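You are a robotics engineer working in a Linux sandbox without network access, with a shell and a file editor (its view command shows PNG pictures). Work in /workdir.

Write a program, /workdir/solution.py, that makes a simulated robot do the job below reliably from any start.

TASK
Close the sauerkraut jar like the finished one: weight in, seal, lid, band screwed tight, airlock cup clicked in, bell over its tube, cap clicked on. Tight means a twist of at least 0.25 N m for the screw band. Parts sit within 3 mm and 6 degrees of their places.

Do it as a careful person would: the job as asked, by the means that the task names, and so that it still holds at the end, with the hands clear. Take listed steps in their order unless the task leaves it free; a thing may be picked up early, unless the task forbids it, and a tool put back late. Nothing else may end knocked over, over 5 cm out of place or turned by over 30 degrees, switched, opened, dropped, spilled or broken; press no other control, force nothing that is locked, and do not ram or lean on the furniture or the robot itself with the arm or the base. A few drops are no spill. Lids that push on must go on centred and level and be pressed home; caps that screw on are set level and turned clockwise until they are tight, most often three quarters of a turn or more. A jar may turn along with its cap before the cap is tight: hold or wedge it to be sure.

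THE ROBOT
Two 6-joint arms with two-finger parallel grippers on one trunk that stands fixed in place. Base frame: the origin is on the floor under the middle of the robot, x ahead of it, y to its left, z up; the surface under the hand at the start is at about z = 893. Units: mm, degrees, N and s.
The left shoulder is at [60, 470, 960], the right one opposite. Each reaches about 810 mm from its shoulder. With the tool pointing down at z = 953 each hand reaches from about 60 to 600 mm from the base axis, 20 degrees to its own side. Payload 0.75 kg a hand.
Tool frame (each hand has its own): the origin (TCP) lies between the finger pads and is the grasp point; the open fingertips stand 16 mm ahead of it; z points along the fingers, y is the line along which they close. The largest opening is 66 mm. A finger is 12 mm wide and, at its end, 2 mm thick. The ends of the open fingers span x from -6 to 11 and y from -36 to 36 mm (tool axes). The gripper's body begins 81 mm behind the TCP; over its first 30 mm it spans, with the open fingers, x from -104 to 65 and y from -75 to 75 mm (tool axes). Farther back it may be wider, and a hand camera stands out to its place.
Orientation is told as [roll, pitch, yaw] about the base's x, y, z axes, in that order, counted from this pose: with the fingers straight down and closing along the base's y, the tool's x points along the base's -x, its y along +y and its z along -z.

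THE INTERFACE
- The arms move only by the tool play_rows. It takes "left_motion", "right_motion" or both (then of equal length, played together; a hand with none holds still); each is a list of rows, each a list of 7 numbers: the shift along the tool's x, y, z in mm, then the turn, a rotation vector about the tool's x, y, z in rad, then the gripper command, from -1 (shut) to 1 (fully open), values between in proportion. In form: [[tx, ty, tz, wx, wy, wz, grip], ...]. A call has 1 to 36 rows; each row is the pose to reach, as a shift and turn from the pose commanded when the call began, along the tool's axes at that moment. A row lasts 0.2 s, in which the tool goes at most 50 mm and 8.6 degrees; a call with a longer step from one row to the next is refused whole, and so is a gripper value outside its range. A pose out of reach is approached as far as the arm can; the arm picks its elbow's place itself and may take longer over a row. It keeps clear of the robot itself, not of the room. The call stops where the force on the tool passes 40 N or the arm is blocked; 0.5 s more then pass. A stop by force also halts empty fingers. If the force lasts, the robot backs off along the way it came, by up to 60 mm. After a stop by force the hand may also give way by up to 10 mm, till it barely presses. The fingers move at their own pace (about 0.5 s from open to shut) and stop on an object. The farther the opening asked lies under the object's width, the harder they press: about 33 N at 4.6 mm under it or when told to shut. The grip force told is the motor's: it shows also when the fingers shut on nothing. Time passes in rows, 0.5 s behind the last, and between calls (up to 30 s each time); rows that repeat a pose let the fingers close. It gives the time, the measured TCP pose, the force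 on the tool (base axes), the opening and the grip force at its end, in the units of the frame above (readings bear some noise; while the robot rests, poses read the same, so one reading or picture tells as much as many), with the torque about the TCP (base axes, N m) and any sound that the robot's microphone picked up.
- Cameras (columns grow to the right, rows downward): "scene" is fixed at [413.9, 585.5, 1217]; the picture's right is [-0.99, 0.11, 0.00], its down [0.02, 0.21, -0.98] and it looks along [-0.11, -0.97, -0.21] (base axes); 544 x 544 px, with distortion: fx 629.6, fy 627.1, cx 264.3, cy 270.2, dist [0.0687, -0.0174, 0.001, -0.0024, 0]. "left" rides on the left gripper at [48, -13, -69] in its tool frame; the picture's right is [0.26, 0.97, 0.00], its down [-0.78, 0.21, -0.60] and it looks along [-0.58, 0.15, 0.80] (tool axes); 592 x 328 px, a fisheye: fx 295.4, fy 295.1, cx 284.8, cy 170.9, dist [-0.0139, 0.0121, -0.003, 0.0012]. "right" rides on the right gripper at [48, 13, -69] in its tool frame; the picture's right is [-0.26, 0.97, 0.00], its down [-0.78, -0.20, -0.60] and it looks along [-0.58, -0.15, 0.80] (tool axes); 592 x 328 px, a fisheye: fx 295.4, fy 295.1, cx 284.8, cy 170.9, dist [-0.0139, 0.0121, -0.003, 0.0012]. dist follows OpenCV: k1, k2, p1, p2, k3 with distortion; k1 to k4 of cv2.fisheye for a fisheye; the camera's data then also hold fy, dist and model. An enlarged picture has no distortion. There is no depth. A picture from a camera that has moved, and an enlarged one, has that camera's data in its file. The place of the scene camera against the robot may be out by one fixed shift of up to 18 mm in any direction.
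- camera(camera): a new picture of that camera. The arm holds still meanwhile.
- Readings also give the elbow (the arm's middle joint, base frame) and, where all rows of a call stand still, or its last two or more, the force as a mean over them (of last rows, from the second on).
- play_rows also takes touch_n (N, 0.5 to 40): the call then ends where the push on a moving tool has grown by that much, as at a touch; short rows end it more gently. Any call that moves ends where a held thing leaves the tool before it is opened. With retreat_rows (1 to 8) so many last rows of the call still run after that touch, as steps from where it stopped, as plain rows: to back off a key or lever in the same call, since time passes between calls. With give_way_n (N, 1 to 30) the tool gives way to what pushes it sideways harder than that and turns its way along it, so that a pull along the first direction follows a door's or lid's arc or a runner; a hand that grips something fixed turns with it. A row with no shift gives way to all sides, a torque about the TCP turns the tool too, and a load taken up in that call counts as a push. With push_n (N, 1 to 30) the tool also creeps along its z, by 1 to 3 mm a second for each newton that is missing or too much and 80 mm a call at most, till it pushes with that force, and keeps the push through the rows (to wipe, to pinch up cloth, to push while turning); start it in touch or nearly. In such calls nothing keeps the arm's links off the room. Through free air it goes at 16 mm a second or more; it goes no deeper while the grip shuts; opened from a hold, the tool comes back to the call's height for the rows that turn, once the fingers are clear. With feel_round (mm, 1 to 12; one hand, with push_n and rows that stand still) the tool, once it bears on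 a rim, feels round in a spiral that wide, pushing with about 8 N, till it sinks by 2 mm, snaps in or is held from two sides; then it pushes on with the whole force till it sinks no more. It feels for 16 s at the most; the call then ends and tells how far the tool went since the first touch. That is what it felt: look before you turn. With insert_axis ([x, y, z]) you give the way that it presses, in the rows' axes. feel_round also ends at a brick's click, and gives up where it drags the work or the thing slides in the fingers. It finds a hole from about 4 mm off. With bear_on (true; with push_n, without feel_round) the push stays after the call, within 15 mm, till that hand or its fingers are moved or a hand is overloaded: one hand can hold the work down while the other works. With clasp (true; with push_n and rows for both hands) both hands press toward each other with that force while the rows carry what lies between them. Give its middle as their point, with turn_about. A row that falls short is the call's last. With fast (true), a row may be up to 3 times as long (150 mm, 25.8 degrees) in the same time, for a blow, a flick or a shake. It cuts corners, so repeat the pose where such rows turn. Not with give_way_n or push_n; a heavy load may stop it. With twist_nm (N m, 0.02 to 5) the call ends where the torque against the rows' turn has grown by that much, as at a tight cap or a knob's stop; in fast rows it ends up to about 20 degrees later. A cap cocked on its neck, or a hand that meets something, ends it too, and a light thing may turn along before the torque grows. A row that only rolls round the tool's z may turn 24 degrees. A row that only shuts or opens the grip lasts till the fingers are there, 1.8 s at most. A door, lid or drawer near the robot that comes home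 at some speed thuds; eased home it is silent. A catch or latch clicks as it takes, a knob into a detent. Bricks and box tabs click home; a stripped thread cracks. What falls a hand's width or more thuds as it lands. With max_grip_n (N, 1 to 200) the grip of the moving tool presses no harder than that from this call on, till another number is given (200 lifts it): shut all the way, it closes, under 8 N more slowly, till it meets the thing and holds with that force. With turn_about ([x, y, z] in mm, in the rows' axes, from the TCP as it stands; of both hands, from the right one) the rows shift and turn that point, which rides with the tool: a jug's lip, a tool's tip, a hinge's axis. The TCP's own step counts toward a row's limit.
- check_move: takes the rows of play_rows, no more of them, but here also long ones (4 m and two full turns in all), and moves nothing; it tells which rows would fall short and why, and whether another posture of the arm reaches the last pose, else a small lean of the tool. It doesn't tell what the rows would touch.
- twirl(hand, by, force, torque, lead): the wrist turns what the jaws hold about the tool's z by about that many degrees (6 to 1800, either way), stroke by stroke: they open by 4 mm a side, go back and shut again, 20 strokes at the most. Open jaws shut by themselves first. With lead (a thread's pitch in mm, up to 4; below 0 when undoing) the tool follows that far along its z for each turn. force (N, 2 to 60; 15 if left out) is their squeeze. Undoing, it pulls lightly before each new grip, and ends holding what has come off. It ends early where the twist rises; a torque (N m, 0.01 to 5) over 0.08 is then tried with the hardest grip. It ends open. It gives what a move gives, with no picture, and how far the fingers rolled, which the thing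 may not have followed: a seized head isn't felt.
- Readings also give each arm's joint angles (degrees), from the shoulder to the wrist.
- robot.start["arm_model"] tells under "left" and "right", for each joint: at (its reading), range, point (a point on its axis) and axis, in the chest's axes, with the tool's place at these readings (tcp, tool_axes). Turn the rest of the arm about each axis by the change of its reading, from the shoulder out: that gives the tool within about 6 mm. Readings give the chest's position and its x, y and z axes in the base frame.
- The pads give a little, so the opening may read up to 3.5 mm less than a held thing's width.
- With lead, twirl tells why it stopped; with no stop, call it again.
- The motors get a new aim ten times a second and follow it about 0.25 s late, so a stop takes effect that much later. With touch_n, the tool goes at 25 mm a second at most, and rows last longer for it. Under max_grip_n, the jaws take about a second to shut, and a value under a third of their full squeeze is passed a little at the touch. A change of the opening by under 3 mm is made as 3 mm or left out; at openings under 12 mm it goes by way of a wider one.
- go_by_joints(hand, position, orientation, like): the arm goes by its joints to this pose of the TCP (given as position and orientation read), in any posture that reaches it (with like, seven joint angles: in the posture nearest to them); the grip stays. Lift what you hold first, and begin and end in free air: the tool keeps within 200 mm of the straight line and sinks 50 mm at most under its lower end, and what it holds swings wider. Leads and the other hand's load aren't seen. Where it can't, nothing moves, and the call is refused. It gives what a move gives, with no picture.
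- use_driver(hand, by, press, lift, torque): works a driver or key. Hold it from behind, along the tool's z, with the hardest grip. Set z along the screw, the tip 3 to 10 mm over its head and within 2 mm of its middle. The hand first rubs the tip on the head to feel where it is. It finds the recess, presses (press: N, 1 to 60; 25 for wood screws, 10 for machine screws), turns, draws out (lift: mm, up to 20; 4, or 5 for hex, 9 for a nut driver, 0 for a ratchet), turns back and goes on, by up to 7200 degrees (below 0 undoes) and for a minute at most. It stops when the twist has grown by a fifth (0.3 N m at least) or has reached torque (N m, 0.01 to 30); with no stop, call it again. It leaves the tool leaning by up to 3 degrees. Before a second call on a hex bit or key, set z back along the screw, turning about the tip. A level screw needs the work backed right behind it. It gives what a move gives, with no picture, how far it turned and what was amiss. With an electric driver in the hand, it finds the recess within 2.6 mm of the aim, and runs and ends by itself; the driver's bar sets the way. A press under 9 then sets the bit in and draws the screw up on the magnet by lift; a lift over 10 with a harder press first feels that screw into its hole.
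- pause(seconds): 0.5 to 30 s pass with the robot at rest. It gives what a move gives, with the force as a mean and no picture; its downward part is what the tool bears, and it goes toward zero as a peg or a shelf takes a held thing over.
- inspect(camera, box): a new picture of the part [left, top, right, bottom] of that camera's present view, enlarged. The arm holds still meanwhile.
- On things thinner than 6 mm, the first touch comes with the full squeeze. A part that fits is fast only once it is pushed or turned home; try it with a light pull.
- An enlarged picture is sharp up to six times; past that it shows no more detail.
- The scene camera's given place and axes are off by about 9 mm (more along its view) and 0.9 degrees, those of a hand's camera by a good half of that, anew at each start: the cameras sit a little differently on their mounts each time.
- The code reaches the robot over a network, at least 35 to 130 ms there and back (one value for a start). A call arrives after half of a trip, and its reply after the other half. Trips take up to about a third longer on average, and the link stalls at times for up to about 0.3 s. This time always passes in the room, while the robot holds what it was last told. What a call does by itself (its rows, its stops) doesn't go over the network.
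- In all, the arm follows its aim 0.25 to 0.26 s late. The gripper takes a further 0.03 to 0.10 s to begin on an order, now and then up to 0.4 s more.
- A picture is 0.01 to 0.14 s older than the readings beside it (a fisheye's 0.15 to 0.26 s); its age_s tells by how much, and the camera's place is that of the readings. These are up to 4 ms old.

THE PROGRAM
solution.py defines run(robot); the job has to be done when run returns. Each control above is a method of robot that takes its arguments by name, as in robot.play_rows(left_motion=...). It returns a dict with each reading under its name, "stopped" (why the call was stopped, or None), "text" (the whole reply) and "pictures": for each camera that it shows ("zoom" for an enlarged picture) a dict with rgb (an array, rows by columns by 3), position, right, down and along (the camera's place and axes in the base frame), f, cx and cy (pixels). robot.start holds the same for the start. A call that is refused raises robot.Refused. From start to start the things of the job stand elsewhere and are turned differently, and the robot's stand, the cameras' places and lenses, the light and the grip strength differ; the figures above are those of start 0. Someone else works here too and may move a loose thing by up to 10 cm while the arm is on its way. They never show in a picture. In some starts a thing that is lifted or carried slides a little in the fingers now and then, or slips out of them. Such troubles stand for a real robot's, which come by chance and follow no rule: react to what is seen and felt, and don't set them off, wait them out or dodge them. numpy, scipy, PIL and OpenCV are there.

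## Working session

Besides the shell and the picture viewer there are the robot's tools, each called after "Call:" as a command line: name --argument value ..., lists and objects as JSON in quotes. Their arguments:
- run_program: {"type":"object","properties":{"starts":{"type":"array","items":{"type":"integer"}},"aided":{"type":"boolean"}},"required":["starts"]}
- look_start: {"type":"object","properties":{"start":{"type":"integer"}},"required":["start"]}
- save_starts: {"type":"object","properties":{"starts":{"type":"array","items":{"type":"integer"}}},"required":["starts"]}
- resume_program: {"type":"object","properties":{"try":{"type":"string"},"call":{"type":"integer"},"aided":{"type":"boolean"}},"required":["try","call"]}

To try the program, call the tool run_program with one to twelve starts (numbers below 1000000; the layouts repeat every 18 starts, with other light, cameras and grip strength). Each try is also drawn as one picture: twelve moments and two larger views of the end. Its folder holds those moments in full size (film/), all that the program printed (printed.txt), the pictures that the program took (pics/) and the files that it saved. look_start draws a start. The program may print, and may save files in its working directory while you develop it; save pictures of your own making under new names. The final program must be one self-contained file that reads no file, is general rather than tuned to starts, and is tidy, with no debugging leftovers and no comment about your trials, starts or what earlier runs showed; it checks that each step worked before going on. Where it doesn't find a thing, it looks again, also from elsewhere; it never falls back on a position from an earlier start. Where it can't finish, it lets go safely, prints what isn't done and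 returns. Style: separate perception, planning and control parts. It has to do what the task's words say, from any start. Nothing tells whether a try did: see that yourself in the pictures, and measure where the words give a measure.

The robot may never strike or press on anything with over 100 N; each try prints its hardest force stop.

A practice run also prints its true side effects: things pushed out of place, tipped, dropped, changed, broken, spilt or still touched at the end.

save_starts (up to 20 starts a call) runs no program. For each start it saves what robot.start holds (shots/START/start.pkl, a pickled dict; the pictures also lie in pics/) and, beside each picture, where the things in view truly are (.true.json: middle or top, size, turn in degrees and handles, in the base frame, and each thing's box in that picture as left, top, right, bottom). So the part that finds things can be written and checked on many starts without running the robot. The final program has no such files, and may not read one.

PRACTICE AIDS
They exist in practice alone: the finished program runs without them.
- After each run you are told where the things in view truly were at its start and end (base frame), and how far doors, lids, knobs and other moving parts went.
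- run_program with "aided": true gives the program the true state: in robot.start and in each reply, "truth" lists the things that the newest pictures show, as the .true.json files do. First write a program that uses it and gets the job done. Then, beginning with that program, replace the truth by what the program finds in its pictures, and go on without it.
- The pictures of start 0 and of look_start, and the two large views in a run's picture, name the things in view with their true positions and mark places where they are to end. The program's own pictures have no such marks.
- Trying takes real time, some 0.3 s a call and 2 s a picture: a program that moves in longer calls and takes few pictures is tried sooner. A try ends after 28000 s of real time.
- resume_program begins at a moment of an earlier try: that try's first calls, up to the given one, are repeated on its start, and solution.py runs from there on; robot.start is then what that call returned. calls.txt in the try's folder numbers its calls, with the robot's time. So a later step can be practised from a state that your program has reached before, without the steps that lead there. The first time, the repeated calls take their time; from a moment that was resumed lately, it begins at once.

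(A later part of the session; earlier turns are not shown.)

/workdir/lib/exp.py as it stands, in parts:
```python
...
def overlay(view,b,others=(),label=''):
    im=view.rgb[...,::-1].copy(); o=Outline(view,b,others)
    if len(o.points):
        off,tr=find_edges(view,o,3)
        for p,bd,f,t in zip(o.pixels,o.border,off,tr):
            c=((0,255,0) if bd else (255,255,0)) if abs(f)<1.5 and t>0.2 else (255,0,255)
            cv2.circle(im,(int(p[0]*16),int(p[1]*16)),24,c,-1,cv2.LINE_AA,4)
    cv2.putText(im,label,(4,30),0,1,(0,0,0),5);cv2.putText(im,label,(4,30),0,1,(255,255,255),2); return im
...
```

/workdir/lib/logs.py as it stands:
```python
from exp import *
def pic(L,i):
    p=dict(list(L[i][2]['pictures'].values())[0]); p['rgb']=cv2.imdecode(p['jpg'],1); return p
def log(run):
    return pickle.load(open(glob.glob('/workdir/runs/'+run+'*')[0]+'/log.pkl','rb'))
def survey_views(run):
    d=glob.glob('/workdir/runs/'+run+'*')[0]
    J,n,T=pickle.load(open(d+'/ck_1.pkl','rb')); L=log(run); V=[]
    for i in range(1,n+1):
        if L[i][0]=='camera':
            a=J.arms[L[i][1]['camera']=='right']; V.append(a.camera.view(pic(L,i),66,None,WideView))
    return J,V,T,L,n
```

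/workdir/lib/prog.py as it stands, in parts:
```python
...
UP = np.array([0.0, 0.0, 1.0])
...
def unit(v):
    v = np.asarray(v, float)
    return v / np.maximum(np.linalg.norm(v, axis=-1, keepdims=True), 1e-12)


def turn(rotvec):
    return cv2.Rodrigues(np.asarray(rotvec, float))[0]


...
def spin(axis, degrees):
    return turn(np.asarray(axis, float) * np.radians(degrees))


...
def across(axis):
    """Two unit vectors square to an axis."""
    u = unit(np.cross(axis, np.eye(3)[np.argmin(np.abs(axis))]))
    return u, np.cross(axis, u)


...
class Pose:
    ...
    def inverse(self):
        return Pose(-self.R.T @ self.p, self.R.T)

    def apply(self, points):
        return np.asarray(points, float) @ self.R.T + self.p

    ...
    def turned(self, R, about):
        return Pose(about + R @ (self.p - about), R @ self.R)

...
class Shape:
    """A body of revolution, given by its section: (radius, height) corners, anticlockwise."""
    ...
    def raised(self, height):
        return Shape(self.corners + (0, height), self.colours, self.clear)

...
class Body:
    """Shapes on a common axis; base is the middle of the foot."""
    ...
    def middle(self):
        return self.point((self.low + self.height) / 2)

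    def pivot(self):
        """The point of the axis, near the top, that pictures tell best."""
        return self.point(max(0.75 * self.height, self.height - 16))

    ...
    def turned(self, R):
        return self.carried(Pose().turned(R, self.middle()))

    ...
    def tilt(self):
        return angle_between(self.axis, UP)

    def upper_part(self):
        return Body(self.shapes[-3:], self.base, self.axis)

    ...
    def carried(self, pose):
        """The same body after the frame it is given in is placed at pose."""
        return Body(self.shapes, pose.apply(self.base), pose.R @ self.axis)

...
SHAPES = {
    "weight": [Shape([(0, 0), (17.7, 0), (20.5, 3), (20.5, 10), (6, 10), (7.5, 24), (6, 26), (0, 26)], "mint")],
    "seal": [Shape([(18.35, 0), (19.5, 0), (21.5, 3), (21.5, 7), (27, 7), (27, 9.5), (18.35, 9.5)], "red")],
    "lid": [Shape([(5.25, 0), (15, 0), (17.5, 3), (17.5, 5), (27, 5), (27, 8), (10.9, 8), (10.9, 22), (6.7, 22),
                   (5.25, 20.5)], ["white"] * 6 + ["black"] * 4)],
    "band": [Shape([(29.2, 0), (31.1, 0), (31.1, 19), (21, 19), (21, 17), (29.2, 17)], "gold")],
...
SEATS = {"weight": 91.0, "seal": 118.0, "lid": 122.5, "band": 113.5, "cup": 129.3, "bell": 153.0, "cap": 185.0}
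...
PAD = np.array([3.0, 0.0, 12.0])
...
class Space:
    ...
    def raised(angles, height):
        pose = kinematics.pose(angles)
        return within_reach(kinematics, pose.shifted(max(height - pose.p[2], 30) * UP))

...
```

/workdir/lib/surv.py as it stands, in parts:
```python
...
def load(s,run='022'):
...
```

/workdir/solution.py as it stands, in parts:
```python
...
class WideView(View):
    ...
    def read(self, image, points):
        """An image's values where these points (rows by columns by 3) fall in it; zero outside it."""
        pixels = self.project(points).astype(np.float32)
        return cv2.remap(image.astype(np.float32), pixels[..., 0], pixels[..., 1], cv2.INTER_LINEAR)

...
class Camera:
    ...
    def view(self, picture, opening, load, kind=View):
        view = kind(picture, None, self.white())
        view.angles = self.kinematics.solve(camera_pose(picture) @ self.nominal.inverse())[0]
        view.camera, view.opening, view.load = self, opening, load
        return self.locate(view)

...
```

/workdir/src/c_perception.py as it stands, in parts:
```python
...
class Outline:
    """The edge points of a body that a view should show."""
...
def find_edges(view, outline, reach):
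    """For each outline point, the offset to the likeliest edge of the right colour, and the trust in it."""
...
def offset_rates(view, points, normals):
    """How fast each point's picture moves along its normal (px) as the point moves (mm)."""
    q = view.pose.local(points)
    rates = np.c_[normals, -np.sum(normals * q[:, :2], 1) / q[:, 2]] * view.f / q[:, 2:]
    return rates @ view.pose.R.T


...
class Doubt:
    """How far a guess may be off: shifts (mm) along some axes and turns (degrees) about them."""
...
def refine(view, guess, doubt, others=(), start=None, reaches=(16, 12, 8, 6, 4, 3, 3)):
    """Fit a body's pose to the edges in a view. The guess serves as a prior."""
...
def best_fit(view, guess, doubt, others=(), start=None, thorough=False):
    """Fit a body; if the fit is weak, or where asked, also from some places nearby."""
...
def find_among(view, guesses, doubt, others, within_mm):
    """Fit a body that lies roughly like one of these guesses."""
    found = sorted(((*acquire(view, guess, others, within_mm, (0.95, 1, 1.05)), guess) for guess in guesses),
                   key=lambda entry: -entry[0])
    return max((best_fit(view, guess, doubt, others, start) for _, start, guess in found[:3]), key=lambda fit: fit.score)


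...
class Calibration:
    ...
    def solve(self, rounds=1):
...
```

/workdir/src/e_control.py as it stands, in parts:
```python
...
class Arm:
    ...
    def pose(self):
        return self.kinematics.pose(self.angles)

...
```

```bash
cd /workdir && ls runs/046_start36 runs/046_start36/ov | head -150 | tr '\n' ' '; grep -n "cap" runs/046_start36/out.txt | head -40; python3 - <<'E'
import json,glob
for f in glob.glob('shots/0/pics/*scene.true.json')+glob.glob('shots/0/*scene*.true.json'):
    for t in json.load(open(f)) if isinstance(json.load(open(f)),list) else json.load(open(f)).get('things',[]):
        print(t)
E
```

```text
runs/046_start36: calls.txt ck_1.pkl ck_2.pkl ck_3.pkl ck_4.pkl ck_5.pkl ck_6.pkl ck_7.pkl ck_8.pkl film film.png log.pkl nudges.txt out.txt ov pics printed.txt solution.py  runs/046_start36/ov: 004_weight.jpg 005_cap.jpg 006_band.jpg 007_bell.jpg 008_stand.jpg 009_jar.jpg 018_band.jpg 019_finished_jar.jpg 022_band.jpg 029_weight.jpg 030_seal.jpg 031_band.jpg 032_bell.jpg 033_jar.jpg 036_seal.jpg 037_cap.jpg 038_band.jpg 039_bell.jpg 040_jar.jpg 050_weight.jpg 051_seal.jpg 052_band.jpg 053_bell.jpg 054_jar.jpg 057_band.jpg 060_cap.jpg 061_bell.jpg 062_lid.jpg 063_jar.jpg 066_cap.jpg 067_lid.jpg 070_weight.jpg 071_seal.jpg 072_lid.jpg 075_weight.jpg 076_seal.jpg 077_cap.jpg 078_band.jpg 079_bell.jpg 080_lid.jpg 081_jar.jpg 084_band.jpg 085_jar.jpg 087_cup.jpg 090_weight.jpg 092_weight.jpg 105_held.jpg 107_jar.jpg 109_held.jpg 111_jar.jpg 114_held.jpg 116_held.jpg 120_weight.jpg 122_jar.jpg 135_jar.jpg 138_seal.jpg 140_seal.jpg 151_held.jpg 153_jar.jpg 155_held.jpg 157_jar.jpg 162_held.jpg 164_held.jpg 169_seal.jpg 171_jar.jpg 173_jar.jpg 190_seal.jpg 193_lid.jpg 195_lid.jpg 203_held.jpg 205_jar.jpg 207_held.jpg 209_jar.jpg 213_held.jpg 216_held.jpg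 221_lid.jpg 224_band.jpg 226_band.jpg 239_held.jpg 241_jar.jpg 243_held.jpg 245_jar.jpg 248_held.jpg 250_held.jpg 255_band.jpg 259_jar.jpg 269_jar.jpg 271_jar.jpg 300_cup.jpg 302_cup.jpg 316_held.jpg 318_held.jpg 324_cup.jpg 327_cup.jpg 329_cup.jpg 339_held.jpg 341_jar.jpg 343_held.jpg 345_jar.jpg 349_held.jpg 353_held.jpg 358_cup.jpg 361_jar.jpg 363_jar.jpg 381_bell.jpg 383_bell.jpg 395_held.jpg 397_jar.jpg 399_held.jpg 401_jar.jpg 403_held.jpg 405_held.jpg 409_bell.jpg 412_cap.jpg 414_cap.jpg 424_held.jpg 426_jar.jpg 428_held.jpg 430_jar.jpg 437_held.jpg 442_held.jpg 445_jar.jpg 447_held.jpg 449_jar.jpg 456_held.jpg 459_held.jpg 464_cap.jpg 466_jar.jpg 468_jar.jpg 2:[5] sight left cap [ 429.58 -197.94  897.49] 0.93 0.92 70 True
17:[37] sight left cap [ 393.84 -198.83  896.34] 0.99 0.99 81 True
28:[60] sight right cap [ 412.71 -196.32  896.63] 0.89 0.9 115 True
32:[66] sight right cap [ 410.93 -197.05  896.77] 0.8 0.87 107 True
39:[77] sight right cap [ 408.64 -194.43  896.99] 0.87 0.92 125 True
57:[87]   ERR cap [-3.43  1.22  1.14] [0. 0. 1.] tilt 0
203:[409] grasp cap 22.05 right 42.0
204:[412] aim cap [-1.35 -0.35  1.31] tilt 0.42 sup 0.85 0.65 165 [0.29 0.1  0.17]
205:[414] aim cap [-1.28 -0.27  0.52] tilt 0.31 sup 0.79 0.59 207 [0.22 0.08 0.1 ]
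207:[424] load cap [ 0.6  -0.36 -0.05] turned 0.25 sup 0.7 0.68 153 w 39.5
209:[428] load cap [1.2  0.18 0.57] turned 1.74 sup 0.93 0.69 156 w 39.3
211:[436] lined up cap [0.79 0.05 1.04]
212:[437] load cap [ 0.    0.02 -0.02] turned 0.37 sup 0.92 0.68 154 w 39.3
213:[442] load cap [ 0.79  0.42 -1.24] turned 17.28 sup 0.74 0.74 139 w 39.3
214:[442] lowered cap 186.8 [-2.42 -1.43  3.96] 16.6
215:[443] PRINT cap clicked on: the cap did not go straight down
217:[447] load cap [0.03 0.07 0.09] turned 0.53 sup 0.77 0.77 133 w 39.3
219:[455] lined up cap [-0.5  -0.33  0.5 ]
220:[456] load cap [0.01 0.05 0.  ] turned 0.1 sup 0.77 0.77 132 w 39.3
221:[459] load cap [ 0.02 -0.07 -0.05] turned 0.5 sup 0.8 0.8 132 w 39.3
222:[459] lowered cap 186.8 [1.64 0.06 0.13] 0.36
223:[464] seat cap [-0.25  0.28  0.87] 0.26 0.99 0.72 149
227:[478] press cap 4 [-0.4  -0.12 -0.78] [5.4, 5.7, 9.8] None
228:[479] press cap 8 [-0.3  -0.02 -1.08] [6.7, 6.6, 13.3] None
229:[480] press cap 12 [-0.8  -1.11 -0.97] [-1.0, -1.3, 9.1] None
231:[481] press cap 16 [-0.9  -1.01 -2.17] [-1.1, -1.6, 13.2] None
235:[484]   TRUE cap [-1. -1.] z [185. 197.] tilt 0 yaw 152.0
245:[485]   TRUE cap [-1. -1.] z [185. 197.] tilt 0 yaw 152.0
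{'name': 'sauerkraut jar', 'centre': [480.0, -112.0, 955.0], 'size': [70.0, 70.0, 125.0], 'yaw': 111.0, 'tilt': 0, 'foot_top_z': [893.0, 1018.0], 'box': [93, 296, 160, 422]}
{'name': 'pickle weight', 'centre': [347.0, -34.0, 906.0], 'size': [41.0, 41.0, 26.0], 'yaw': 177.0, 'tilt': 0, 'foot_top_z': [893.0, 919.0], 'box': [232, 409, 272, 443]}
{'name': 'jar seal', 'centre': [332.0, -145.0, 898.0], 'size': [54.0, 54.0, 10.0], 'yaw': -82.0, 'tilt': 0, 'foot_top_z': [893.0, 902.0], 'box': [233, 375, 278, 398]}
{'name': 'airlock lid', 'centre': [413.0, -291.0, 904.0], 'size': [54.0, 54.0, 22.0], 'yaw': 121.0, 'tilt': 0, 'foot_top_z': [893.0, 915.0], 'box': [169, 335, 208, 356]}
{'name': 'airlock bell', 'centre': [407.0, -53.0, 908.0], 'size': [21.0, 21.0, 31.0], 'yaw': 25.0, 'tilt': 0, 'foot_top_z': [893.0, 924.0], 'box': [184, 399, 204, 434]}
{'name': 'screw band', 'centre': [455.0, 27.0, 902.0], 'size': [62.0, 62.0, 19.0], 'yaw': 176.0, 'tilt': 0, 'foot_top_z': [893.0, 912.0], 'box': [107, 438, 178, 493]}
{'name': 'airlock cup', 'centre': [546.0, -32.0, 910.0], 'size': [34.0, 34.0, 65.0], 'yaw': 84.0, 'tilt': 90, 'foot_top_z': [893.0, 927.0], 'box': [11, 414, 87, 451]}
{'name': 'dust cap', 'centre': [414.0, -195.0, 899.0], 'size': [40.0, 40.0, 12.0], 'yaw': 171.0, 'tilt': 0, 'foot_top_z': [893.0, 905.0], 'box': [171, 363, 204, 385]}
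{'name': 'airlock stand', 'centre': [532.0, 10.0, 903.0], 'size': [48.0, 48.0, 21.0], 'yaw': 180.0, 'tilt': 0, 'foot_top_z': [893.0, 914.0], 'box': [29, 436, 86, 484]}
{'name': 'waffle iron lid', 'centre': [470.0, -449.0, 982.0], 'handles': [[470.0, -330.0, 981.0]], 'moves': 'turns', 'axis': [1.0, 0.0, 0.0], 'pivot': [470.0, -548.0, 963.0], 'now': -0.0, 'shut_open': [0.0, 100.0], 'box': [76, 246, 221, 293]}
{'name': 'finished kraut jar', 'centre': [620.0, -130.0, 992.0], 'size': [70.0, 70.0, 197.0], 'yaw': -135.0, 'tilt': 0, 'foot_top_z': [893.0, 1090.0], 'box': [-19, 235, 37, 422]}
{'name': 'waffle iron dial', 'centre': [528.0, -363.0, 929.0], 'handles': [[528.0, -362.0, 929.0]], 'moves': 'turns', 'axis': [0.0, -1.0, 0.0], 'pivot': [528.0, -370.0, 929.0], 'now': 0.0, 'shut_open': [0.0, 90.0], 'box': [100, 306, 120, 326]}
{'name': 'waffle iron', 'centre': [470.0, -466.0, 929.0], 'size': [216.0, 189.0, 72.0], 'yaw': 180.0, 'tilt': 0, 'foot_top_z': [893.0, 965.0], 'box': [78, 284, 222, 332]}
{'name': 'batter jug', 'centre': [634.0, -259.0, 943.0], 'size': [145.0, 112.0, 100.0], 'yaw': 110.0, 'tilt': 0, 'foot_top_z': [893.0, 993.0], 'handles': [[612.0, -198.0, 950.0]], 'box': [-19, 282, 62, 375]}
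```

```bash
cd /workdir && cat > t_v.py <<'E'
import sys; sys.path.insert(0,'/workdir/lib')
from logs import *
L=log(sys.argv[1]); ims=[]
for k in sys.argv[2:]:
    p=pic(L,int(k)); ims.append(cv2.resize(p['rgb'][...,::-1],(750,750)))
cv2.imwrite('/tmp/t.png',np.hstack(ims) if len(ims)<3 else np.vstack([np.hstack(ims[:2]),np.hstack(ims[2:4])]))
E
python3 t_v.py 046_start36 414 428 437 456
```

```text
(no output)
```

View /tmp/t.png

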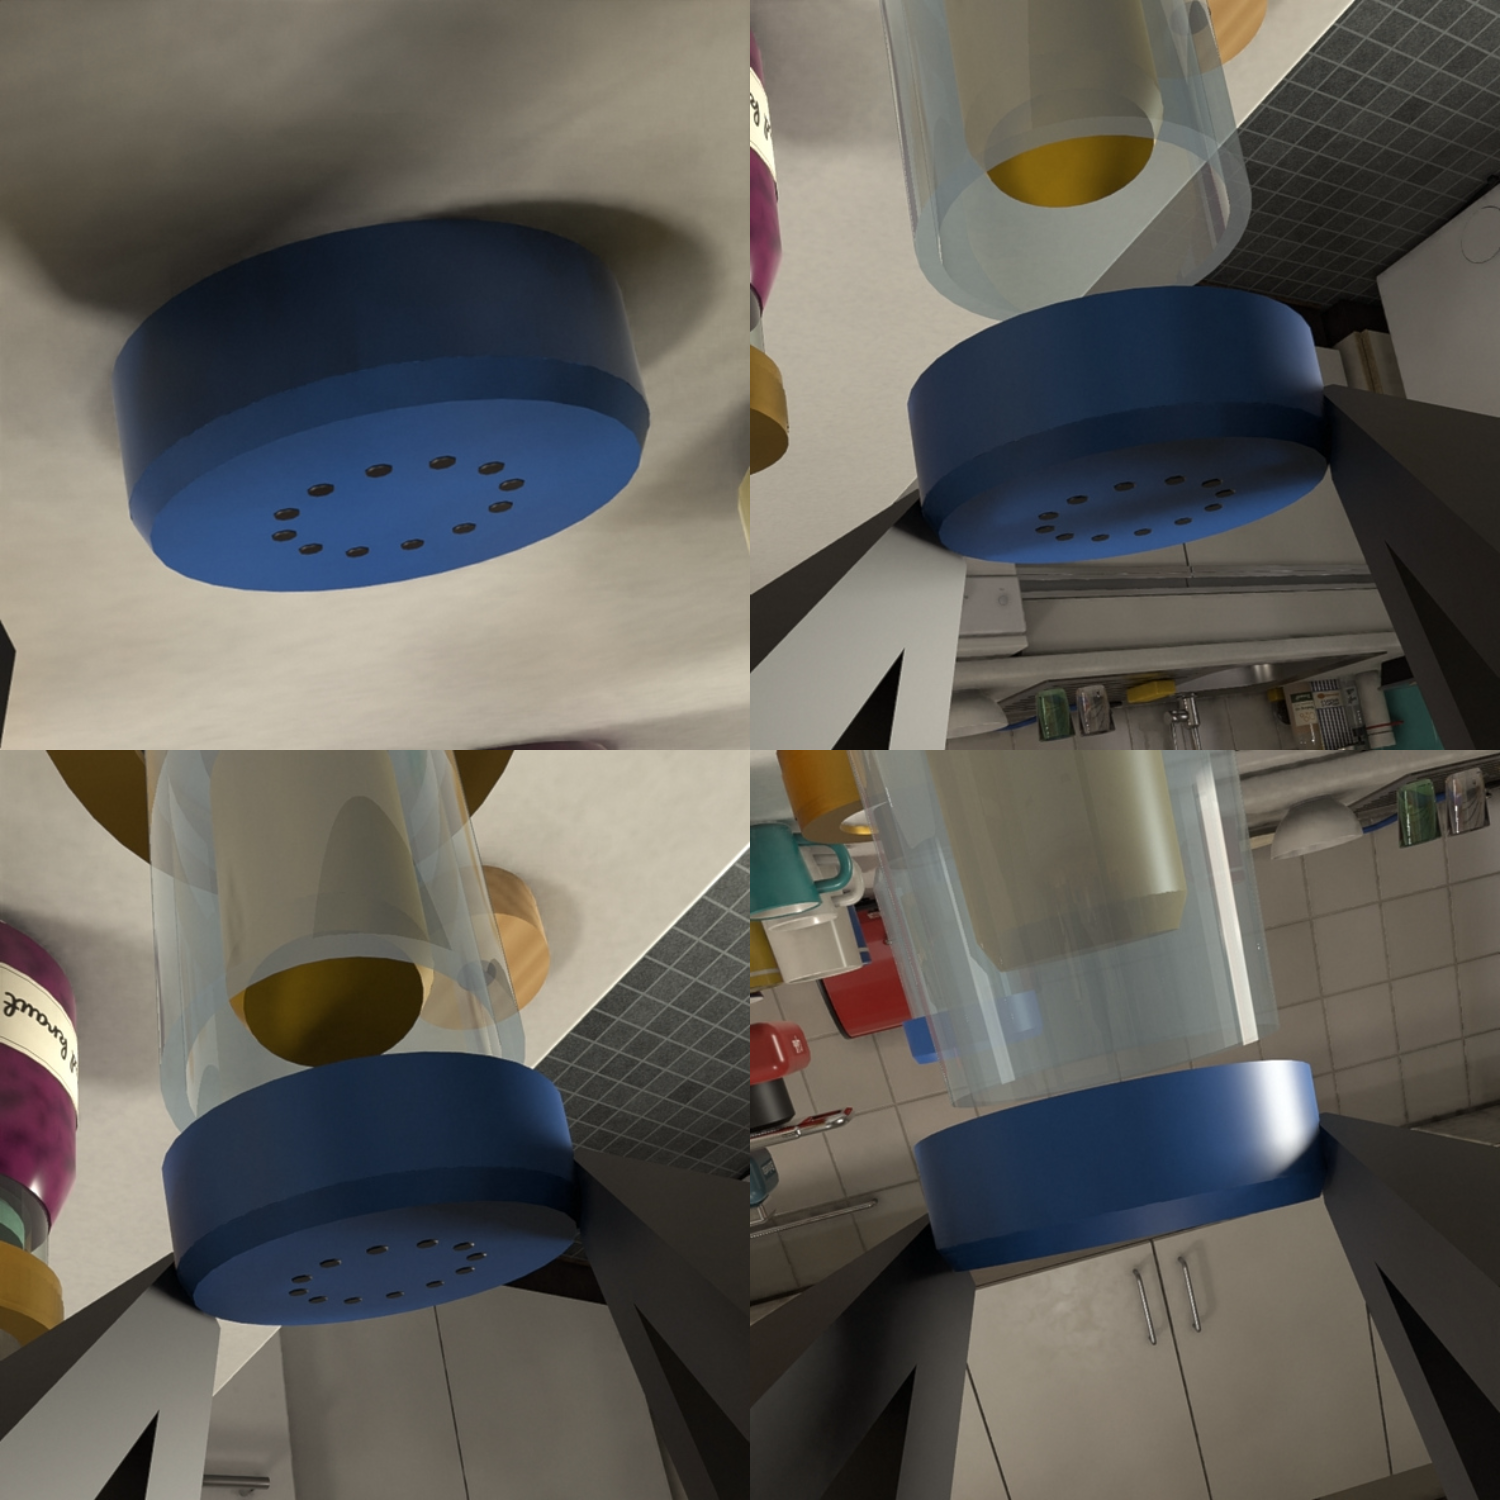

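```bash
cd /workdir && grep -n "class Shape" -A75 src/a_geometry.py | head -150; cat lib/truth.py; cat lib/prog.py | head -5
```

```text
171:class Shape:
172-    """A body of revolution, given by its section: (radius, height) corners, anticlockwise."""
173-
174-    def __init__(self, corners, colours, clear=False):
175-        self.corners = np.array(corners, float)
176-        self.colours = [colours] * len(corners) if isinstance(colours, str) else list(colours)
177-        self.clear = clear
178-        self.ends = np.roll(self.corners, -1, axis=0)
179-        run = self.ends - self.corners
180-        self.normals = unit(np.c_[run[:, 1], -run[:, 0]])
181-
182-    def raised(self, height):
183-        return Shape(self.corners + (0, height), self.colours, self.clear)
184-
185-    def hits(self, origins, directions):
186-        """For rays in the body's frame: the distance to the surface (inf if missed) and the face met."""
187-        o, d = np.broadcast_arrays(origins, directions)
188-        a, b = self.normals.T
189-        c = np.sum(self.normals * self.corners, axis=1)
190-        e, g = c - b * o[:, 2:], -b * d[:, 2:]
191-        qa = a * a * np.sum(d[:, :2] ** 2, 1, keepdims=True) - g * g
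192-        qb = a * a * np.sum(o[:, :2] * d[:, :2], 1, keepdims=True) - e * g
193-        qc = a * a * np.sum(o[:, :2] ** 2, 1, keepdims=True) - e * e
194-        square = np.where(np.abs(a) < 1e-9, 0.0, qb * qb - qa * qc)
195-        root = np.sqrt(np.maximum(square, 0))
196-        qa = np.where(np.abs(qa) < 1e-12, 1e-12, qa)
197-        low, high = np.minimum(self.corners, self.ends) - 1e-3, np.maximum(self.corners, self.ends) + 1e-3
198-        best = np.full(qa.shape, np.inf)
199-        for t in ((-qb - root) / qa, (-qb + root) / qa):
200-            r = np.hypot(o[:, :1] + t * d[:, :1], o[:, 1:2] + t * d[:, 1:2])
201-            z = o[:, 2:] + t * d[:, 2:]
202-            met = ((square >= 0) & (t > 0) & (r >= low[:, 0]) & (r <= high[:, 0]) & (z >= low[:, 1])
203-                   & (z <= high[:, 1]) & (np.abs(a * r + b * z - c) < 1e-2))
204-            best = np.where(met, np.minimum(best, t), best)
205-        return best.min(1), best.argmin(1)
206-
207-    def edges(self, eye, step):
208-        """Points on the rims and flanks that face an eye: place, tangent, outward way, face, is-contour."""
209-        found = []
210-        for i, (corner, end, normal) in enumerate(zip(self.corners, self.ends, self.normals)):
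211-            before = self.normals[i - 1]
212-            if corner[0] > 0 and before @ normal < 0.97:
213-                phi = np.linspace(0, 2 * np.pi, max(12, int(2 * np.pi * corner[0] / step)), endpoint=False)
214-                points = revolve(corner, phi)
215-                facing = [np.sum(revolve(n, phi) * (eye - points), 1) > 0 for n in (before, normal)]
216-                convex = before[0] * normal[1] - before[1] * normal[0] > 0
217-                contour = (facing[0] != facing[1]) & convex
218-                seen = (facing[0] | facing[1] if convex else facing[0] & facing[1]) | self.clear
219-                seen &= contour | (before @ normal < 0.82)
220-                face = np.where(facing[1], i, (i - 1) % len(self.corners))
221-                parts = (points, revolve((1, 0), phi + np.pi / 2), revolve(unit(before + normal), phi), face, contour)
222-                found.append([part[seen] for part in parts])
223-            length = np.linalg.norm(end - corner)
224-            if corner[0] + end[0] > 0 and (normal[0] > 0.1 or self.clear and normal[0] < -0.1) and length > step:
225-                cosine = (corner[0] - normal[1] * (eye[2] - corner[1]) / normal[0]) / np.hypot(*eye[:2])
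226-                count = int(length / step)
227-                section = corner + ((np.arange(count) + 0.5) / count)[:, None] * (end - corner)
228-                for side in (-1, 1) if abs(cosine) < 1 else ():
229-                    phi = np.full(count, np.arctan2(eye[1], eye[0]) + side * np.arccos(cosine))
230-                    found.append([revolve(section.T, phi), revolve(unit(end - corner), phi), revolve(normal, phi),
231-                                  np.full(count, i), np.full(count, normal[0] > 0)])
232-        return [np.concatenate(part) for part in zip(*found)]
233-
234-    def distance(self, points):
235-        """Distance of points (body frame) from the solid; zero inside."""
236-        flat = np.c_[np.hypot(points[:, 0], points[:, 1]), points[:, 2]][:, None]
237-        run = self.ends - self.corners
238-        share = np.clip(np.sum((flat - self.corners) * run, 2) / np.sum(run * run, 1), 0, 1)
239-        gap = np.linalg.norm(flat - self.corners - share[..., None] * run, axis=2).min(1)
240-        spans = (self.corners[:, 1] > flat[..., 1]) != (self.ends[:, 1] > flat[..., 1])
241-        crossing = self.corners[:, 0] + (flat[..., 1] - self.corners[:, 1]) * run[:, 0] / (run[:, 1] + 1e-12)
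242-        return np.where(np.sum(spans & (crossing > flat[..., 0]), 1) % 2 == 1, -gap, gap)
243-
244-
245-def revolve(corner, phi):
246-    return np.stack(np.broadcast_arrays(corner[0] * np.cos(phi), corner[0] * np.sin(phi), corner[1]), -1)
from prog import *
import json,glob,pickle
NAMES={"pickle weight":'weight',"jar seal":'seal',"airlock lid":'lid',"screw band":'band',"airlock cup":'cup',"airlock bell":'bell',"dust cap":'cap',"sauerkraut jar":'jar',"airlock stand":'stand',"finished kraut jar":'finished jar'}
def true_body(t):
    n=NAMES[t['name']]; ax=UP
    if t['tilt']>45: ax=level(t['yaw']+(-90 if t.get('flip') else 90))
    return Body(SHAPES[n],np.array(t['centre'])-ax*t['size'][2]/2,ax)
def layout(s):
    T={}
    for f in glob.glob(f'/workdir/shots/{s%18}/pics/*.true.json'):
        for t in json.load(open(f))['things']: T[t['name']]=t
    T['airlock cup']['flip']=s%18 in(0,2,4,5,7,10,11,17)
    st=T['airlock stand']; R=spin(UP,st['yaw']-180); c=np.array(st['centre'])*(1,1,0)
    def add(n,d,size,top): T[n]=dict(name=n,centre=list(c+R@np.array([*d,930.])),size=size,yaw=st['yaw'],foot_top_z=[893,893+top],tilt=0)
    for n in list(T):
        if 'waffle' in n: del T[n]
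    if 'batter jug' not in T: add('batter jug',(102,-269),[112,145,1],100)
    return T
def true_filled(T):
    st=T['airlock stand']; R=spin(UP,st['yaw']-180); c=np.array([*st['centre'][:2],893.]); g=Space.CELLS
    P=np.stack(np.broadcast_arrays(g[...,:1],g[...,1:],893+Space.HEIGHTS),-1)
    r=np.linalg.norm(g-(c+R@(102,-269,0))[:2],axis=2)
    return (Space.HEIGHTS<np.where(r<62,150-r*.7,0)[...,None])|Blocks(Pose(c+R@(-62,-340,0),R@spin(UP,90)),WAFFLE_IRON).contains(P)
def true_job(s):
    class Rb: start=pickle.load(open(f'/workdir/shots/{s%18}/start.pkl','rb'))
    J=Job(Rb); T=layout(s); J.bodies.update({NAMES[n]:true_body(t) for n,t in T.items() if n in NAMES}); J.space.set_map(true_filled(T)); return J
import collections
import contextlib
import functools
import itertools
```

```bash
cd /workdir && cat src/e_control.py; grep -n "def plan_entry" -B2 -A40 src/d_planning.py; grep -n "HOOKED_IN" src/*.py
```

```text
# ================================================================ control

class Trouble(Exception):
    """A step did not go as planned."""


class Slack:
    """How far each joint stays behind its command: a sag, plus friction against its last motion."""
    FRICTION = np.array([0.2, 0.65, 0.5, 0.25, 0.33, 0.25])

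    def __init__(self):
        self.state = np.c_[np.zeros(6), self.FRICTION]
        self.cov = np.array([np.diag([0.4, 0.3 * f]) ** 2 for f in self.FRICTION])

    def doubt(self, degrees):
        self.cov[:, 0, 0] += degrees ** 2

    def learn(self, lag, ways, moved):
        """Take in the lag after a move; only joints that slid tell anything."""
        for i in np.flatnonzero(ways * moved > 0.12):
            rate = np.array([1.0, ways[i]])
            gain = self.cov[i] @ rate / (rate @ self.cov[i] @ rate + 0.11 ** 2)
            self.state[i] += gain * (lag[i] - rate @ self.state[i])
            self.cov[i] -= np.outer(gain, rate @ self.cov[i])
        self.state[:, 1] = np.clip(self.state[:, 1], 0.3 * self.FRICTION, 2 * self.FRICTION)

    def lead(self, ways):
        return self.state[:, 0] + ways * self.state[:, 1]


class Link:
    """The robot's controls, with a count of the snaps that its microphone has heard."""

    def __init__(self, robot):
        self.robot, self.start, self.snaps = robot, robot.start, 0

    def call(self, control, **arguments):
        try:
            reply = getattr(self.robot, control)(**arguments)
        except self.robot.Refused as refusal:
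            raise Trouble("the robot refused a call: %s" % refusal) from refusal
        self.snaps += any(line.startswith("heard") and ("snap" in line or "click" in line) for line in reply["text"].splitlines())
        return reply

    def watch(self, body):
        """An enlarged picture of an upright body from the fixed camera."""
        whole = View(self.start["pictures"]["scene"], camera_pose(self.start["pictures"]["scene"]))
        ends = whole.project([body.point(-30), body.point(body.height + 20)])
        side = int(np.clip(np.ptp(ends[:, 1]), 64, whole.size.min()))
        corner = np.clip(ends.mean(0) - side / 2, 0, whole.size - side).astype(int)
        picture = self.call("inspect", camera="scene", box=[*corner.tolist(), *(corner + side).tolist()])["pictures"]["zoom"]
        cast = whole.cast()
        return View(picture, camera_pose(picture), 1.0 if cast is None else cast)


class Arm:
    """Moves one arm in true (calibrated) coordinates."""
    ROWS = 36
    STIFFNESS = np.array([43.0, 255.0, 230.0, 40.0, 55.0, 10.0])  # N m per radian

    def __init__(self, link, hand):
        self.link, self.hand, self.reply = link, hand, link.start
        self.kinematics = Kinematics(link.start, hand)
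        self.camera = Camera(link.start, hand, self.kinematics)
        self.command, self.slack, self.adrift = read_pose(link.start, hand), Slack(), False
        self.opening, self.load, self.held, self.grasp = FULL_OPENING, None, None, None
        self.side, self.burden = 1 if hand == "left" else -1, 0.0

    def reading(self, name):
        return self.reply[f"{self.hand}_{name}"]

    @property
    def angles(self):
        return self.kinematics.solve(read_pose(self.reply, self.hand))[0] + self.camera.offsets

    @property
    def pose(self):
        return self.kinematics.pose(self.angles)

    @property
    def width(self):
        return self.reading("grip_width")

    def send(self, poses, **options):
        """Play poses of the robot's own reckoning as rows. Returns why it stopped, or None."""
        grip = float(np.clip(2 * self.opening / FULL_OPENING - 1, -1, 1))
        for first in range(0, len(poses), self.ROWS):
            part, back = poses[first:first + self.ROWS], self.command.inverse()
            rows = [[*step.p.tolist(), *turn_of(step.R).tolist(), grip] for step in (back @ pose for pose in part)]
            self.reply = self.link.call("play_rows", **{self.hand + "_motion": rows}, **options)
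            self.command = part[-1]
            if self.reply["stopped"]:
                # The robot's aim is now somewhere near the place it has got to; the next free move tells where.
                self.command, self.adrift = read_pose(self.reply, self.hand), True
                return self.reply["stopped"]
        return None

    def follow(self, path, urge=0.0, free=False):
        """Go through a list of joint angles, leading each joint by its slack. Returns why it stopped, or None.

        A path is free if it ends with hand and load touching nothing."""
        start = last = self.angles
        ways, turned_at, aims = np.zeros(6), start.copy(), []
        offsets = self.camera.offsets - self.wind_up(self.burden * UP, PAD)
        for angles in path:
            new = np.where(np.abs(angles - last) > 0.03, np.sign(angles - last), ways)
            turned_at = np.where(new != ways, last, turned_at)
            last = np.where(np.abs(angles - last) > 0.03, angles, last)
            ways = new
            aims.append(angles - offsets + self.slack.lead(ways) + urge)
        lead = self.slack.lead(ways) + urge
        aims += [aims[-1], aims[-1], path[-1] - offsets + self.slack.lead(0.3 * ways)]
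        poses = [self.command]
        for aim in aims:
            poses += steps(poses[-1], self.kinematics.pose(aim), 45, 8)
        stopped = self.send(poses[1:])
        self.slack.doubt(min(0.3, 0.02 + 0.01 * np.abs(self.angles - start).max()))
        distance, angle = self.pose.gap(self.kinematics.pose(path[-1]))
        if not stopped and (distance > 25 or angle > 10):
            self.command, self.adrift = read_pose(self.reply, self.hand), True
            return "off its course"
        if self.adrift and not stopped and (free or not self.load and self.opening > self.width - 1):
            self.command = self.kinematics.pose(self.angles - offsets + self.slack.lead(0.3 * ways))
            self.adrift = False
        elif not stopped and not self.adrift:
            self.slack.learn(path[-1] + lead - self.angles, ways, self.angles - turned_at)
        return stopped

    def slide(self, *goals, speed):
        """Go straight to each of these poses, by at most speed mm a row."""
        poses = [self.pose]
        for goal in goals:
            poses += steps(poses[-1], goal, speed, min(6, 0.6 * speed))
        return self.follow([self.kinematics.solve(pose)[0] for pose in poses[1:]])

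    def settle(self, goal, point=FINGERTIPS, tolerance=0.7, tries=5, height=1.0):
        """Nudge the joints till a point of the tool is where the goal has it. Returns the miss (mm).

        A miss in height counts by the given share. A joint that sticks is urged on harder each time."""
        weights, urge = np.array([1, 1, height, 0.5, 0.5, 0.5]), np.zeros(6)
        for attempt in range(tries + 1):
            pose, before = self.pose, self.angles
            miss = weights * np.r_[goal.apply(point) - pose.apply(point), np.degrees(turn_of(goal.R @ pose.R.T))]
            if attempt == tries or np.linalg.norm(miss[:3]) < tolerance and np.linalg.norm(miss[3:]) < 0.75:
                return float(np.linalg.norm(miss[:3]))
            change = joint_nudge(weights[:, None] * self.kinematics.rates(before, point), miss)
            urge *= urge * change > 0
            self.follow([before + change], urge)
            trace("nudge", *np.r_[change, urge, self.angles - before])
            stuck = (self.angles - before) * np.sign(change) < 0.06
            urge = np.clip(stuck * (urge + np.clip(change, -0.35, 0.35)), -0.7, 0.7)

    def wind_up(self, force, point):
        """How far (degrees) the joints' springs have to be wound up for a point of the tool to bear with a force."""
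        torques = np.degrees(self.kinematics.rates(self.angles, point)[:3].T @ force) / 1000
        return np.degrees(torques / self.STIFFNESS)

    def bear(self, rest, force, point, rows=4):
        """From a command at rest, have a point of the tool bear with a force."""
        start, goal = self.kinematics.solve(self.command)[0], self.kinematics.solve(rest)[0] + self.wind_up(force, point)
        rows = max(rows, int(np.abs(goal - start).max() / 3))
        return self.send([self.kinematics.pose(start + (goal - start) * k / rows) for k in range(1, rows + 1)])

    def roll(self, degrees, step, lead=0.0, **options):
        """Turn the tool about itself, clockwise as seen from behind, and follow a thread with this lead (mm)."""
        turns = np.linspace(0, degrees, int(np.ceil(abs(degrees) / step)) + 1)[1:]
        return self.send([self.command @ Pose((0, 0, lead * by / 360), spin(UP, by)) for by in turns], **options)

    def grip(self, opening, **options):
        self.opening = opening
        self.send([self.command] * 2, **options)

    def look(self, points):
        """An enlarged picture of the space round these points."""
        picture = self.link.call("inspect", camera=self.hand, box=self.camera.box(self.pose, points))["pictures"]["zoom"]
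        return self.camera.view(picture, self.width, self.load)

    def look_at(self, body, margin):
        return self.look(body.middle() + (body.hull() - body.middle()) * (1.1 + margin / body.radius))

    def look_round(self):
        """The camera's whole picture."""
        picture = self.link.call("camera", camera=self.hand)["pictures"][self.hand]
        view = self.camera.view(picture, self.width, self.load, WideView)
        cast = view.cast()
        if cast is not None:
            self.camera.casts.append(cast)
            view.white = self.camera.white()
        return view


def steps(start, goal, shift, angle):
    """Evenly spaced poses from one pose to another, the first left out."""
    distance, turned = start.gap(goal)
    count = int(max(1, np.ceil(distance / shift), np.ceil(turned / angle)))
    return [start.toward(goal, k / count) for k in range(1, count + 1)]


def joint_nudge(rates, miss):
    """Small joint changes that take out a miss, by as few joints as will do: each one that moves adds its own error."""
    best = (miss @ miss, np.zeros(6))
    for code in range(1, 64):
        used = [i for i in range(6) if code >> i & 1]
        change = np.zeros(6)
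        change[used] = np.linalg.solve(rates[:, used].T @ rates[:, used] + 0.05 * np.eye(len(used)), rates[:, used].T @ miss)
        cost = np.sum((rates @ change - miss) ** 2) + 0.08 ** 2 * np.sum(rates[:, used] ** 2)
        if cost < best[0]:
            best = (cost, change)
    return best[1]
336-
337-
338:def plan_entry(space, arm, axes, jar, height, misses):
339-    """Poses that lead the load from just over the jar down to a height; None if the arm can't take them.
340-
341-    After misses (how far off it went), the aim is shifted along the line of sight, where pictures tell least."""
342-    found, hinge = [], unit(axes[:, 1] * (1, 1, 0))
343-    ahead = np.cross(hinge, UP)
344-    centre = jar.base + (AIM_SHIFTS[len(misses) % len(AIM_SHIFTS)] * np.sign(misses[0] @ ahead) * ahead if misses else 0)
345-    for side in (1, -1) if arm.held in HOOKED_IN else (1,):
346-        poses = []
347-        for shift, over, tilt in (*HOOKED_IN.get(arm.held, STRAIGHT_IN), (0, height - jar.height, 0)):
348-            foot = centre + (jar.height + over) * UP + side * shift * ahead
349-            poses.append(load_pose(arm.load, axes, foot).turned(spin(hinge, side * tilt), foot))
350-        found.append((posture_cost(space, arm.kinematics, [poses[0], poses[-1]], arm.width, ("jar",), arm.load), poses))
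351-    found = cheapest(found)
352-    return found[len(misses) % len(found)][1] if found else None
353-
354-
355-class Grasp:
356-    """A way to take a part, kept in the part's resting frame."""
357-
358-    def __init__(self, arm, hold, body, pose):
359-        self.arm, self.hold, self.body, self.relative = arm, hold, body, resting_frame(body).inverse() @ pose
360-
361-    def pose(self, body):
362-        return resting_frame(body) @ self.relative
363-
364-    def skew(self, load):
365-        """How far (degrees) the part has turned in the fingers."""
366-        return angle_between(self.pose(self.body).R @ load.axis, self.body.axis)
367-
368-
369-def grasp_cost(space, kinematics, pose, hold, name):
370-    poses, target = [pose, stand_off(pose), stand_off(pose, CLOSE_OFF), lifted(kinematics, pose, 20)], (name,)
371-    openings = [hold.opening, FULL_OPENING, max(hold.opening, CLOSE_OPENING), hold.width]
372-    if pose.p[2] > space.scene.table + 80:
373-        fingers, target = pose.apply(np.concatenate(both_fingers(FINGER_POINTS, hold.opening))), (name, "jar")
374-        if space.bodies["jar"].distance(fingers).min() < 0.5:
375-            return np.inf
376-    return posture_cost(space, kinematics, poses, openings, target)
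377-
378-
src/d_planning.py:333:HOOKED_IN = {"band": ((3.5, -7, 7), (3.5, -13.5, 7), (-1.5, -15, 6), (-1.5, -18, 3), (0, -21, 0)),
src/d_planning.py:345:    for side in (1, -1) if arm.held in HOOKED_IN else (1,):
src/d_planning.py:347:        for shift, over, tilt in (*HOOKED_IN.get(arm.held, STRAIGHT_IN), (0, height - jar.height, 0)):
src/f_task.py:333:                if name not in HOOKED_IN or arm.grasp.skew(arm.load) < 12 and len(self.misses[name, arm.hand]) % 3 != 2:
```

```bash
cd /workdir && sed -n 328,336p src/d_planning.py; python3 build.py; cp good_047.py solution.py; cat > t_capfit.py <<'E'
import sys,re; sys.path.insert(0,'/workdir/lib')
from logs import *
D=[]
for d in sorted(glob.glob('/workdir/runs/04[0-6]*')):
    try: L=pickle.load(open(d+'/log.pkl','rb')); out=open(d+'/out.txt').read(); J=pickle.load(open(d+'/ck_8.pkl','rb'))[0]
    except Exception as e: continue
    if 'restore gap' in out: continue
    for m in re.finditer(r'\[(\d+)\] lined up cap.*\n\[(\d+)\] load cap',out):
        k=int(m.group(2)); e=L[k]
        if e[0]!='inspect': print('?',e[0]); continue
        h=e[1]['camera']; a=J.arms[h=='right']
        T={NAMES.get(t['name']):t for t in (e[2].get('truth') or [])}
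        if 'cap' not in T or 'cup' not in T: continue
        v=a.camera.view(pic(L,k),39.4,None)
        D.append((d[-11:],k,v,T))
        # the last jar aim
        mm=list(re.finditer(r'\[(\d+)\] aim jar',out[:m.start()]))[-1]; k2=int(mm.group(1))
        D[-1]+=(a.camera.view(pic(L,k2),39.4,None),{NAMES.get(t['name']):t for t in (L[k2][2].get('truth') or [])})
        break
print(len(D))
for x in D:
    x[2].maps={}; x[4].maps={}
pickle.dump(D,open('/tmp/capD.pkl','wb'))
E
time python3 t_capfit.py
```

```text
# Ways onto the jar, as steps: the shift toward the part's low edge, its height over the jar's top, and its tilt.
STRAIGHT_IN = ((0, 3, 0),)
# Band and cap have little play. The low edge is hooked over the rim below, which centres the part as it swings level.
HOOKED_IN = {"band": ((3.5, -7, 7), (3.5, -13.5, 7), (-1.5, -15, 6), (-1.5, -18, 3), (0, -21, 0)),
             "cap": ((6, 3, 14), (6, 1, 14), (-2.5, 0, 12), (-2.5, -3, 6), (-1, -6, 1))}
AIM_SHIFTS = (0, -1.5, 1.5, -3, 3)

20
real	0m4.714s
user	0m2.786s
sys	0m1.262s
```

```bash
cd /workdir && cat > t_capfit2.py <<'E'
import sys,re; sys.path.insert(0,'/workdir/lib')
from logs import *
from scipy.optimize import minimize
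D=pickle.load(open('/tmp/capD.pkl','rb'))
def capshape(R,h,r,H): return [Shape([(0,0),(R,0),(R,h),(r,H),(0,H)],'blue')]
JS=SHAPES['jar']+[SHAPES[p][0].raised(SEATS[p]) for p in ('seal','lid','band','cup')]
F=[]
for d,k,v,T,v2,T2 in D:
    hinge=unit(v.tool.R[:,1]*(1,1,0)); ah=np.cross(hinge,UP); ah*=np.sign(ah@v.tool.R[:,2])
    o=np.array(T['cap']['centre'])-T['cup']['centre']
    pad=v.tool.apply(PAD)
    gs=[Body(SHAPES['cap'],pad-6*UP).turned(spin(hinge,t)) for t in (-14,0,14)]
    f=find_among(v,gs,Doubt(8,10),[v.fingers],12)
    # jar from the previous picture
    o2=np.array(T2['cup']['centre'])-np.array(T['cap']['centre'])
    g=Body(JS,f.middle()+o2-(SEATS['cup']+32.5)*UP).upper_part()
    cap2=Body(SHAPES['cap'],f.base,f.axis).carried(v2.tool@v.tool.inverse())
    j=best_fit(v2,g,Doubt(5,1.5),[v2.fingers,cap2],thorough=True)
    F.append((d,v,f,j,ah,hinge,o2))
    top=j.pivot()
    print(d,'cap %.2f %.2f tilt %.0f/%d'%(f.support,f.score,f.tilt(),T['cap']['tilt']),'jar %.2f %.2f'%(j.support,j.score),'dist %.0f'%np.linalg.norm(f.middle()-v.pose.p),np.round(j.pivot()-g.pivot(),1),'ahead %.1f'%((j.pivot()-g.pivot())@ah))
pickle.dump(F,open('/tmp/capF.pkl','wb'))
E
time python3 t_capfit2.py
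```

```text
040_start20 cap 0.87 0.70 tilt 14/14 jar 0.95 0.64 dist 92 [ 1.  -1.3 -1. ] ahead 1.7
040_start29 cap 0.83 0.63 tilt 14/14 jar 0.97 0.35 dist 102 [ 2.3 -1.9 -2.4] ahead 3.0
040_start35 cap 0.80 0.83 tilt 15/15 jar 0.93 0.62 dist 87 [ 0.9 -3.1 -0.9] ahead 3.2
044_start30 cap 0.79 0.81 tilt 16/16 jar 0.59 0.41 dist 99 [-1.  -1.7  2.4] ahead -2.0
044_start31 cap 0.82 0.77 tilt 14/14 jar 0.89 0.42 dist 91 [ 2.2 -1.3 -0.8] ahead 2.5
044_start32 cap 0.76 0.77 tilt 14/14 jar 0.69 0.39 dist 98 [-0.  -0.   1.5] ahead -0.0
044_start33 cap 0.84 0.79 tilt 14/15 jar 0.80 0.36 dist 90 [ 1.5  1.4 -0.4] ahead 2.1
044_start34 cap 0.81 0.84 tilt 14/14 jar 0.98 0.40 dist 93 [ 1.3  1.  -1.2] ahead 1.6
044_start78 cap 0.89 0.79 tilt 13/14 jar 0.89 0.40 dist 102 [ 2.   2.1 -0.8] ahead 2.9
045_start40 cap 0.76 0.71 tilt 14/15 jar 0.80 0.42 dist 95 [ 1.6 -2.  -1. ] ahead 2.5
045_start43 cap 0.69 0.73 tilt 14/13 jar 0.97 0.54 dist 86 [-0.1  0.9 -0.9] ahead -0.8
045_start47 cap 0.88 0.77 tilt 14/14 jar 0.98 0.76 dist 98 [ 1.1 -1.6 -1.1] ahead 1.9
045_start51 cap 0.86 0.78 tilt 14/14 jar 0.85 0.46 dist 94 [ 2.3  1.1 -1.3] ahead 2.4
045_start53 cap 0.79 0.81 tilt 15/15 jar 0.94 0.57 dist 90 [ 2.1 -2.  -0.2] ahead 2.8
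045_start56 cap 0.86 0.82 tilt 14/14 jar 0.47 0.34 dist 94 [-0.4 -1.  -0.7] ahead 0.3
046_start36 cap 0.93 0.68 tilt 14/14 jar 0.92 0.50 dist 94 [ 0.9  0.5 -1.4] ahead 1.0
046_start41 cap 0.88 0.68 tilt 15/14 jar 0.75 0.46 dist 105 [ 1.1  1.7 -1.4] ahead 2.0
046_start42 cap 0.79 0.83 tilt 14/13 jar 0.95 0.39 dist 93 [ 1.   0.9 -0.3] ahead 1.4
046_start52 cap 0.84 0.86 tilt 14/15 jar 0.90 0.46 dist 97 [ 1.4  1.1 -1.2] ahead 1.7
046_start53 cap 0.86 0.66 tilt 15/14 jar 0.90 0.50 dist 89 [ 0.5  1.1 -0.5] ahead 1.2
real	0m26.314s
user	0m29.787s
sys	0m0.887s
```

```bash
cd /workdir && cat > t_capfit3.py <<'E'
import sys,re; sys.path.insert(0,'/workdir/lib')
from logs import *
F=pickle.load(open('/tmp/capF.pkl','rb'))
def capshape(R,h,r,H): return [Shape([(0,0),(R,0),(R,h),(r,H),(0,H)],'blue')]
p=np.array([19.9,9.8,18.8,12.])
B=[f[2] for f in F]
for it in range(6):
    S=capshape(*p); rows=[]
    for n,(d,v,f,j,ah,hinge,o2) in enumerate(F):
        b=B[n]=refine(v,Body(S,B[n].base,B[n].axis),Doubt(5,5),[v.fingers],reaches=(5,4,3))
        o=Outline(v,b,[v.fingers]); off,tr=find_edges(v,o,6)
        r=offset_rates(v,o.points,o.normals); sw=np.array(across(b.axis)).T
        z=(o.points-b.base)@b.axis; rv=o.points-b.base-z[:,None]*b.axis; rad=unit(rv)
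        rr=np.sum(r*rad,1); rz=r@b.axis
        t=np.clip((z-p[1])/(p[3]-p[1]),0,1); s=np.clip(z/p[1],0,1)
        Jm=np.c_[rz*s*(1-t),rr*t,rz*t]
        A=np.zeros((len(r),5*len(F)+3)); A[:,5*n:5*n+5]=np.c_[r,np.cross(o.points-b.base,r)@sw]; A[:,-3:]=Jm
        rows.append((A,off,tr))
    A,off,tr=(np.concatenate(x) for x in zip(*rows)); x=np.zeros(A.shape[1])
    for sc in (6,4,3,2):
        w=tr/(1+((off-A@x)/sc)**2)**2; M=A.T@(A*w[:,None])+np.diag([1,1,1,300,300]*len(F)+[3]*3); x=np.linalg.solve(M,A.T@(w*off))
    err=[((j.pivot()-b.middle())-(F[n][3].pivot()-F[n][2].middle()))@F[n][4] for n,(b,j) in enumerate(zip(B,[f[3] for f in F]))]
    print(p.round(2),'sup %.3f score %.3f'%(np.mean([b.support for b in B]),np.mean([b.score for b in B])),'bias change %.2f sd %.2f'%(np.mean(err),np.std(err)),np.sqrt(np.diag(np.linalg.inv(M)))[-3:].round(3))
    p[1:]+=x[-3:]
    for n in range(len(F)):
        b=B[n]; B[n]=Body(S,b.base+x[5*n:5*n+3],turn(np.array(across(b.axis)).T@x[5*n+3:5*n+5])@b.axis)
ims=[overlay(F[n][1],refine(F[n][1],B[n],Doubt(5,5),[F[n][1].fingers],reaches=(3,3)),[F[n][1].fingers],F[n][0]) for n in (0,2,8,13)]
ims=[cv2.resize(i,(750,750)) for i in ims]
cv2.imwrite('/tmp/t.png',np.vstack([np.hstack(ims[:2]),np.hstack(ims[2:])]))
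E
time python3 t_capfit3.py
```

```text
[19.9  9.8 18.8 12. ] sup 0.831 score 0.764 bias change -0.00 sd 0.03 [0.075 0.01  0.015]
[19.9   9.78 18.7  12.29] sup 0.874 score 0.894 bias change -0.51 sd 0.44 [0.07  0.01  0.015]
[19.9  9.8 18.7 12.3] sup 0.875 score 0.895 bias change -0.55 sd 0.45 [0.07  0.01  0.015]
[19.9   9.79 18.7  12.31] sup 0.875 score 0.895 bias change -0.55 sd 0.45 [0.07  0.01  0.015]
[19.9   9.8  18.7  12.31] sup 0.875 score 0.895 bias change -0.55 sd 0.45 [0.07  0.01  0.015]
[19.9   9.78 18.7  12.31] sup 0.874 score 0.895 bias change -0.55 sd 0.45 [0.07  0.01  0.015]
real	0m2.415s
user	0m3.047s
sys	0m0.196s
```

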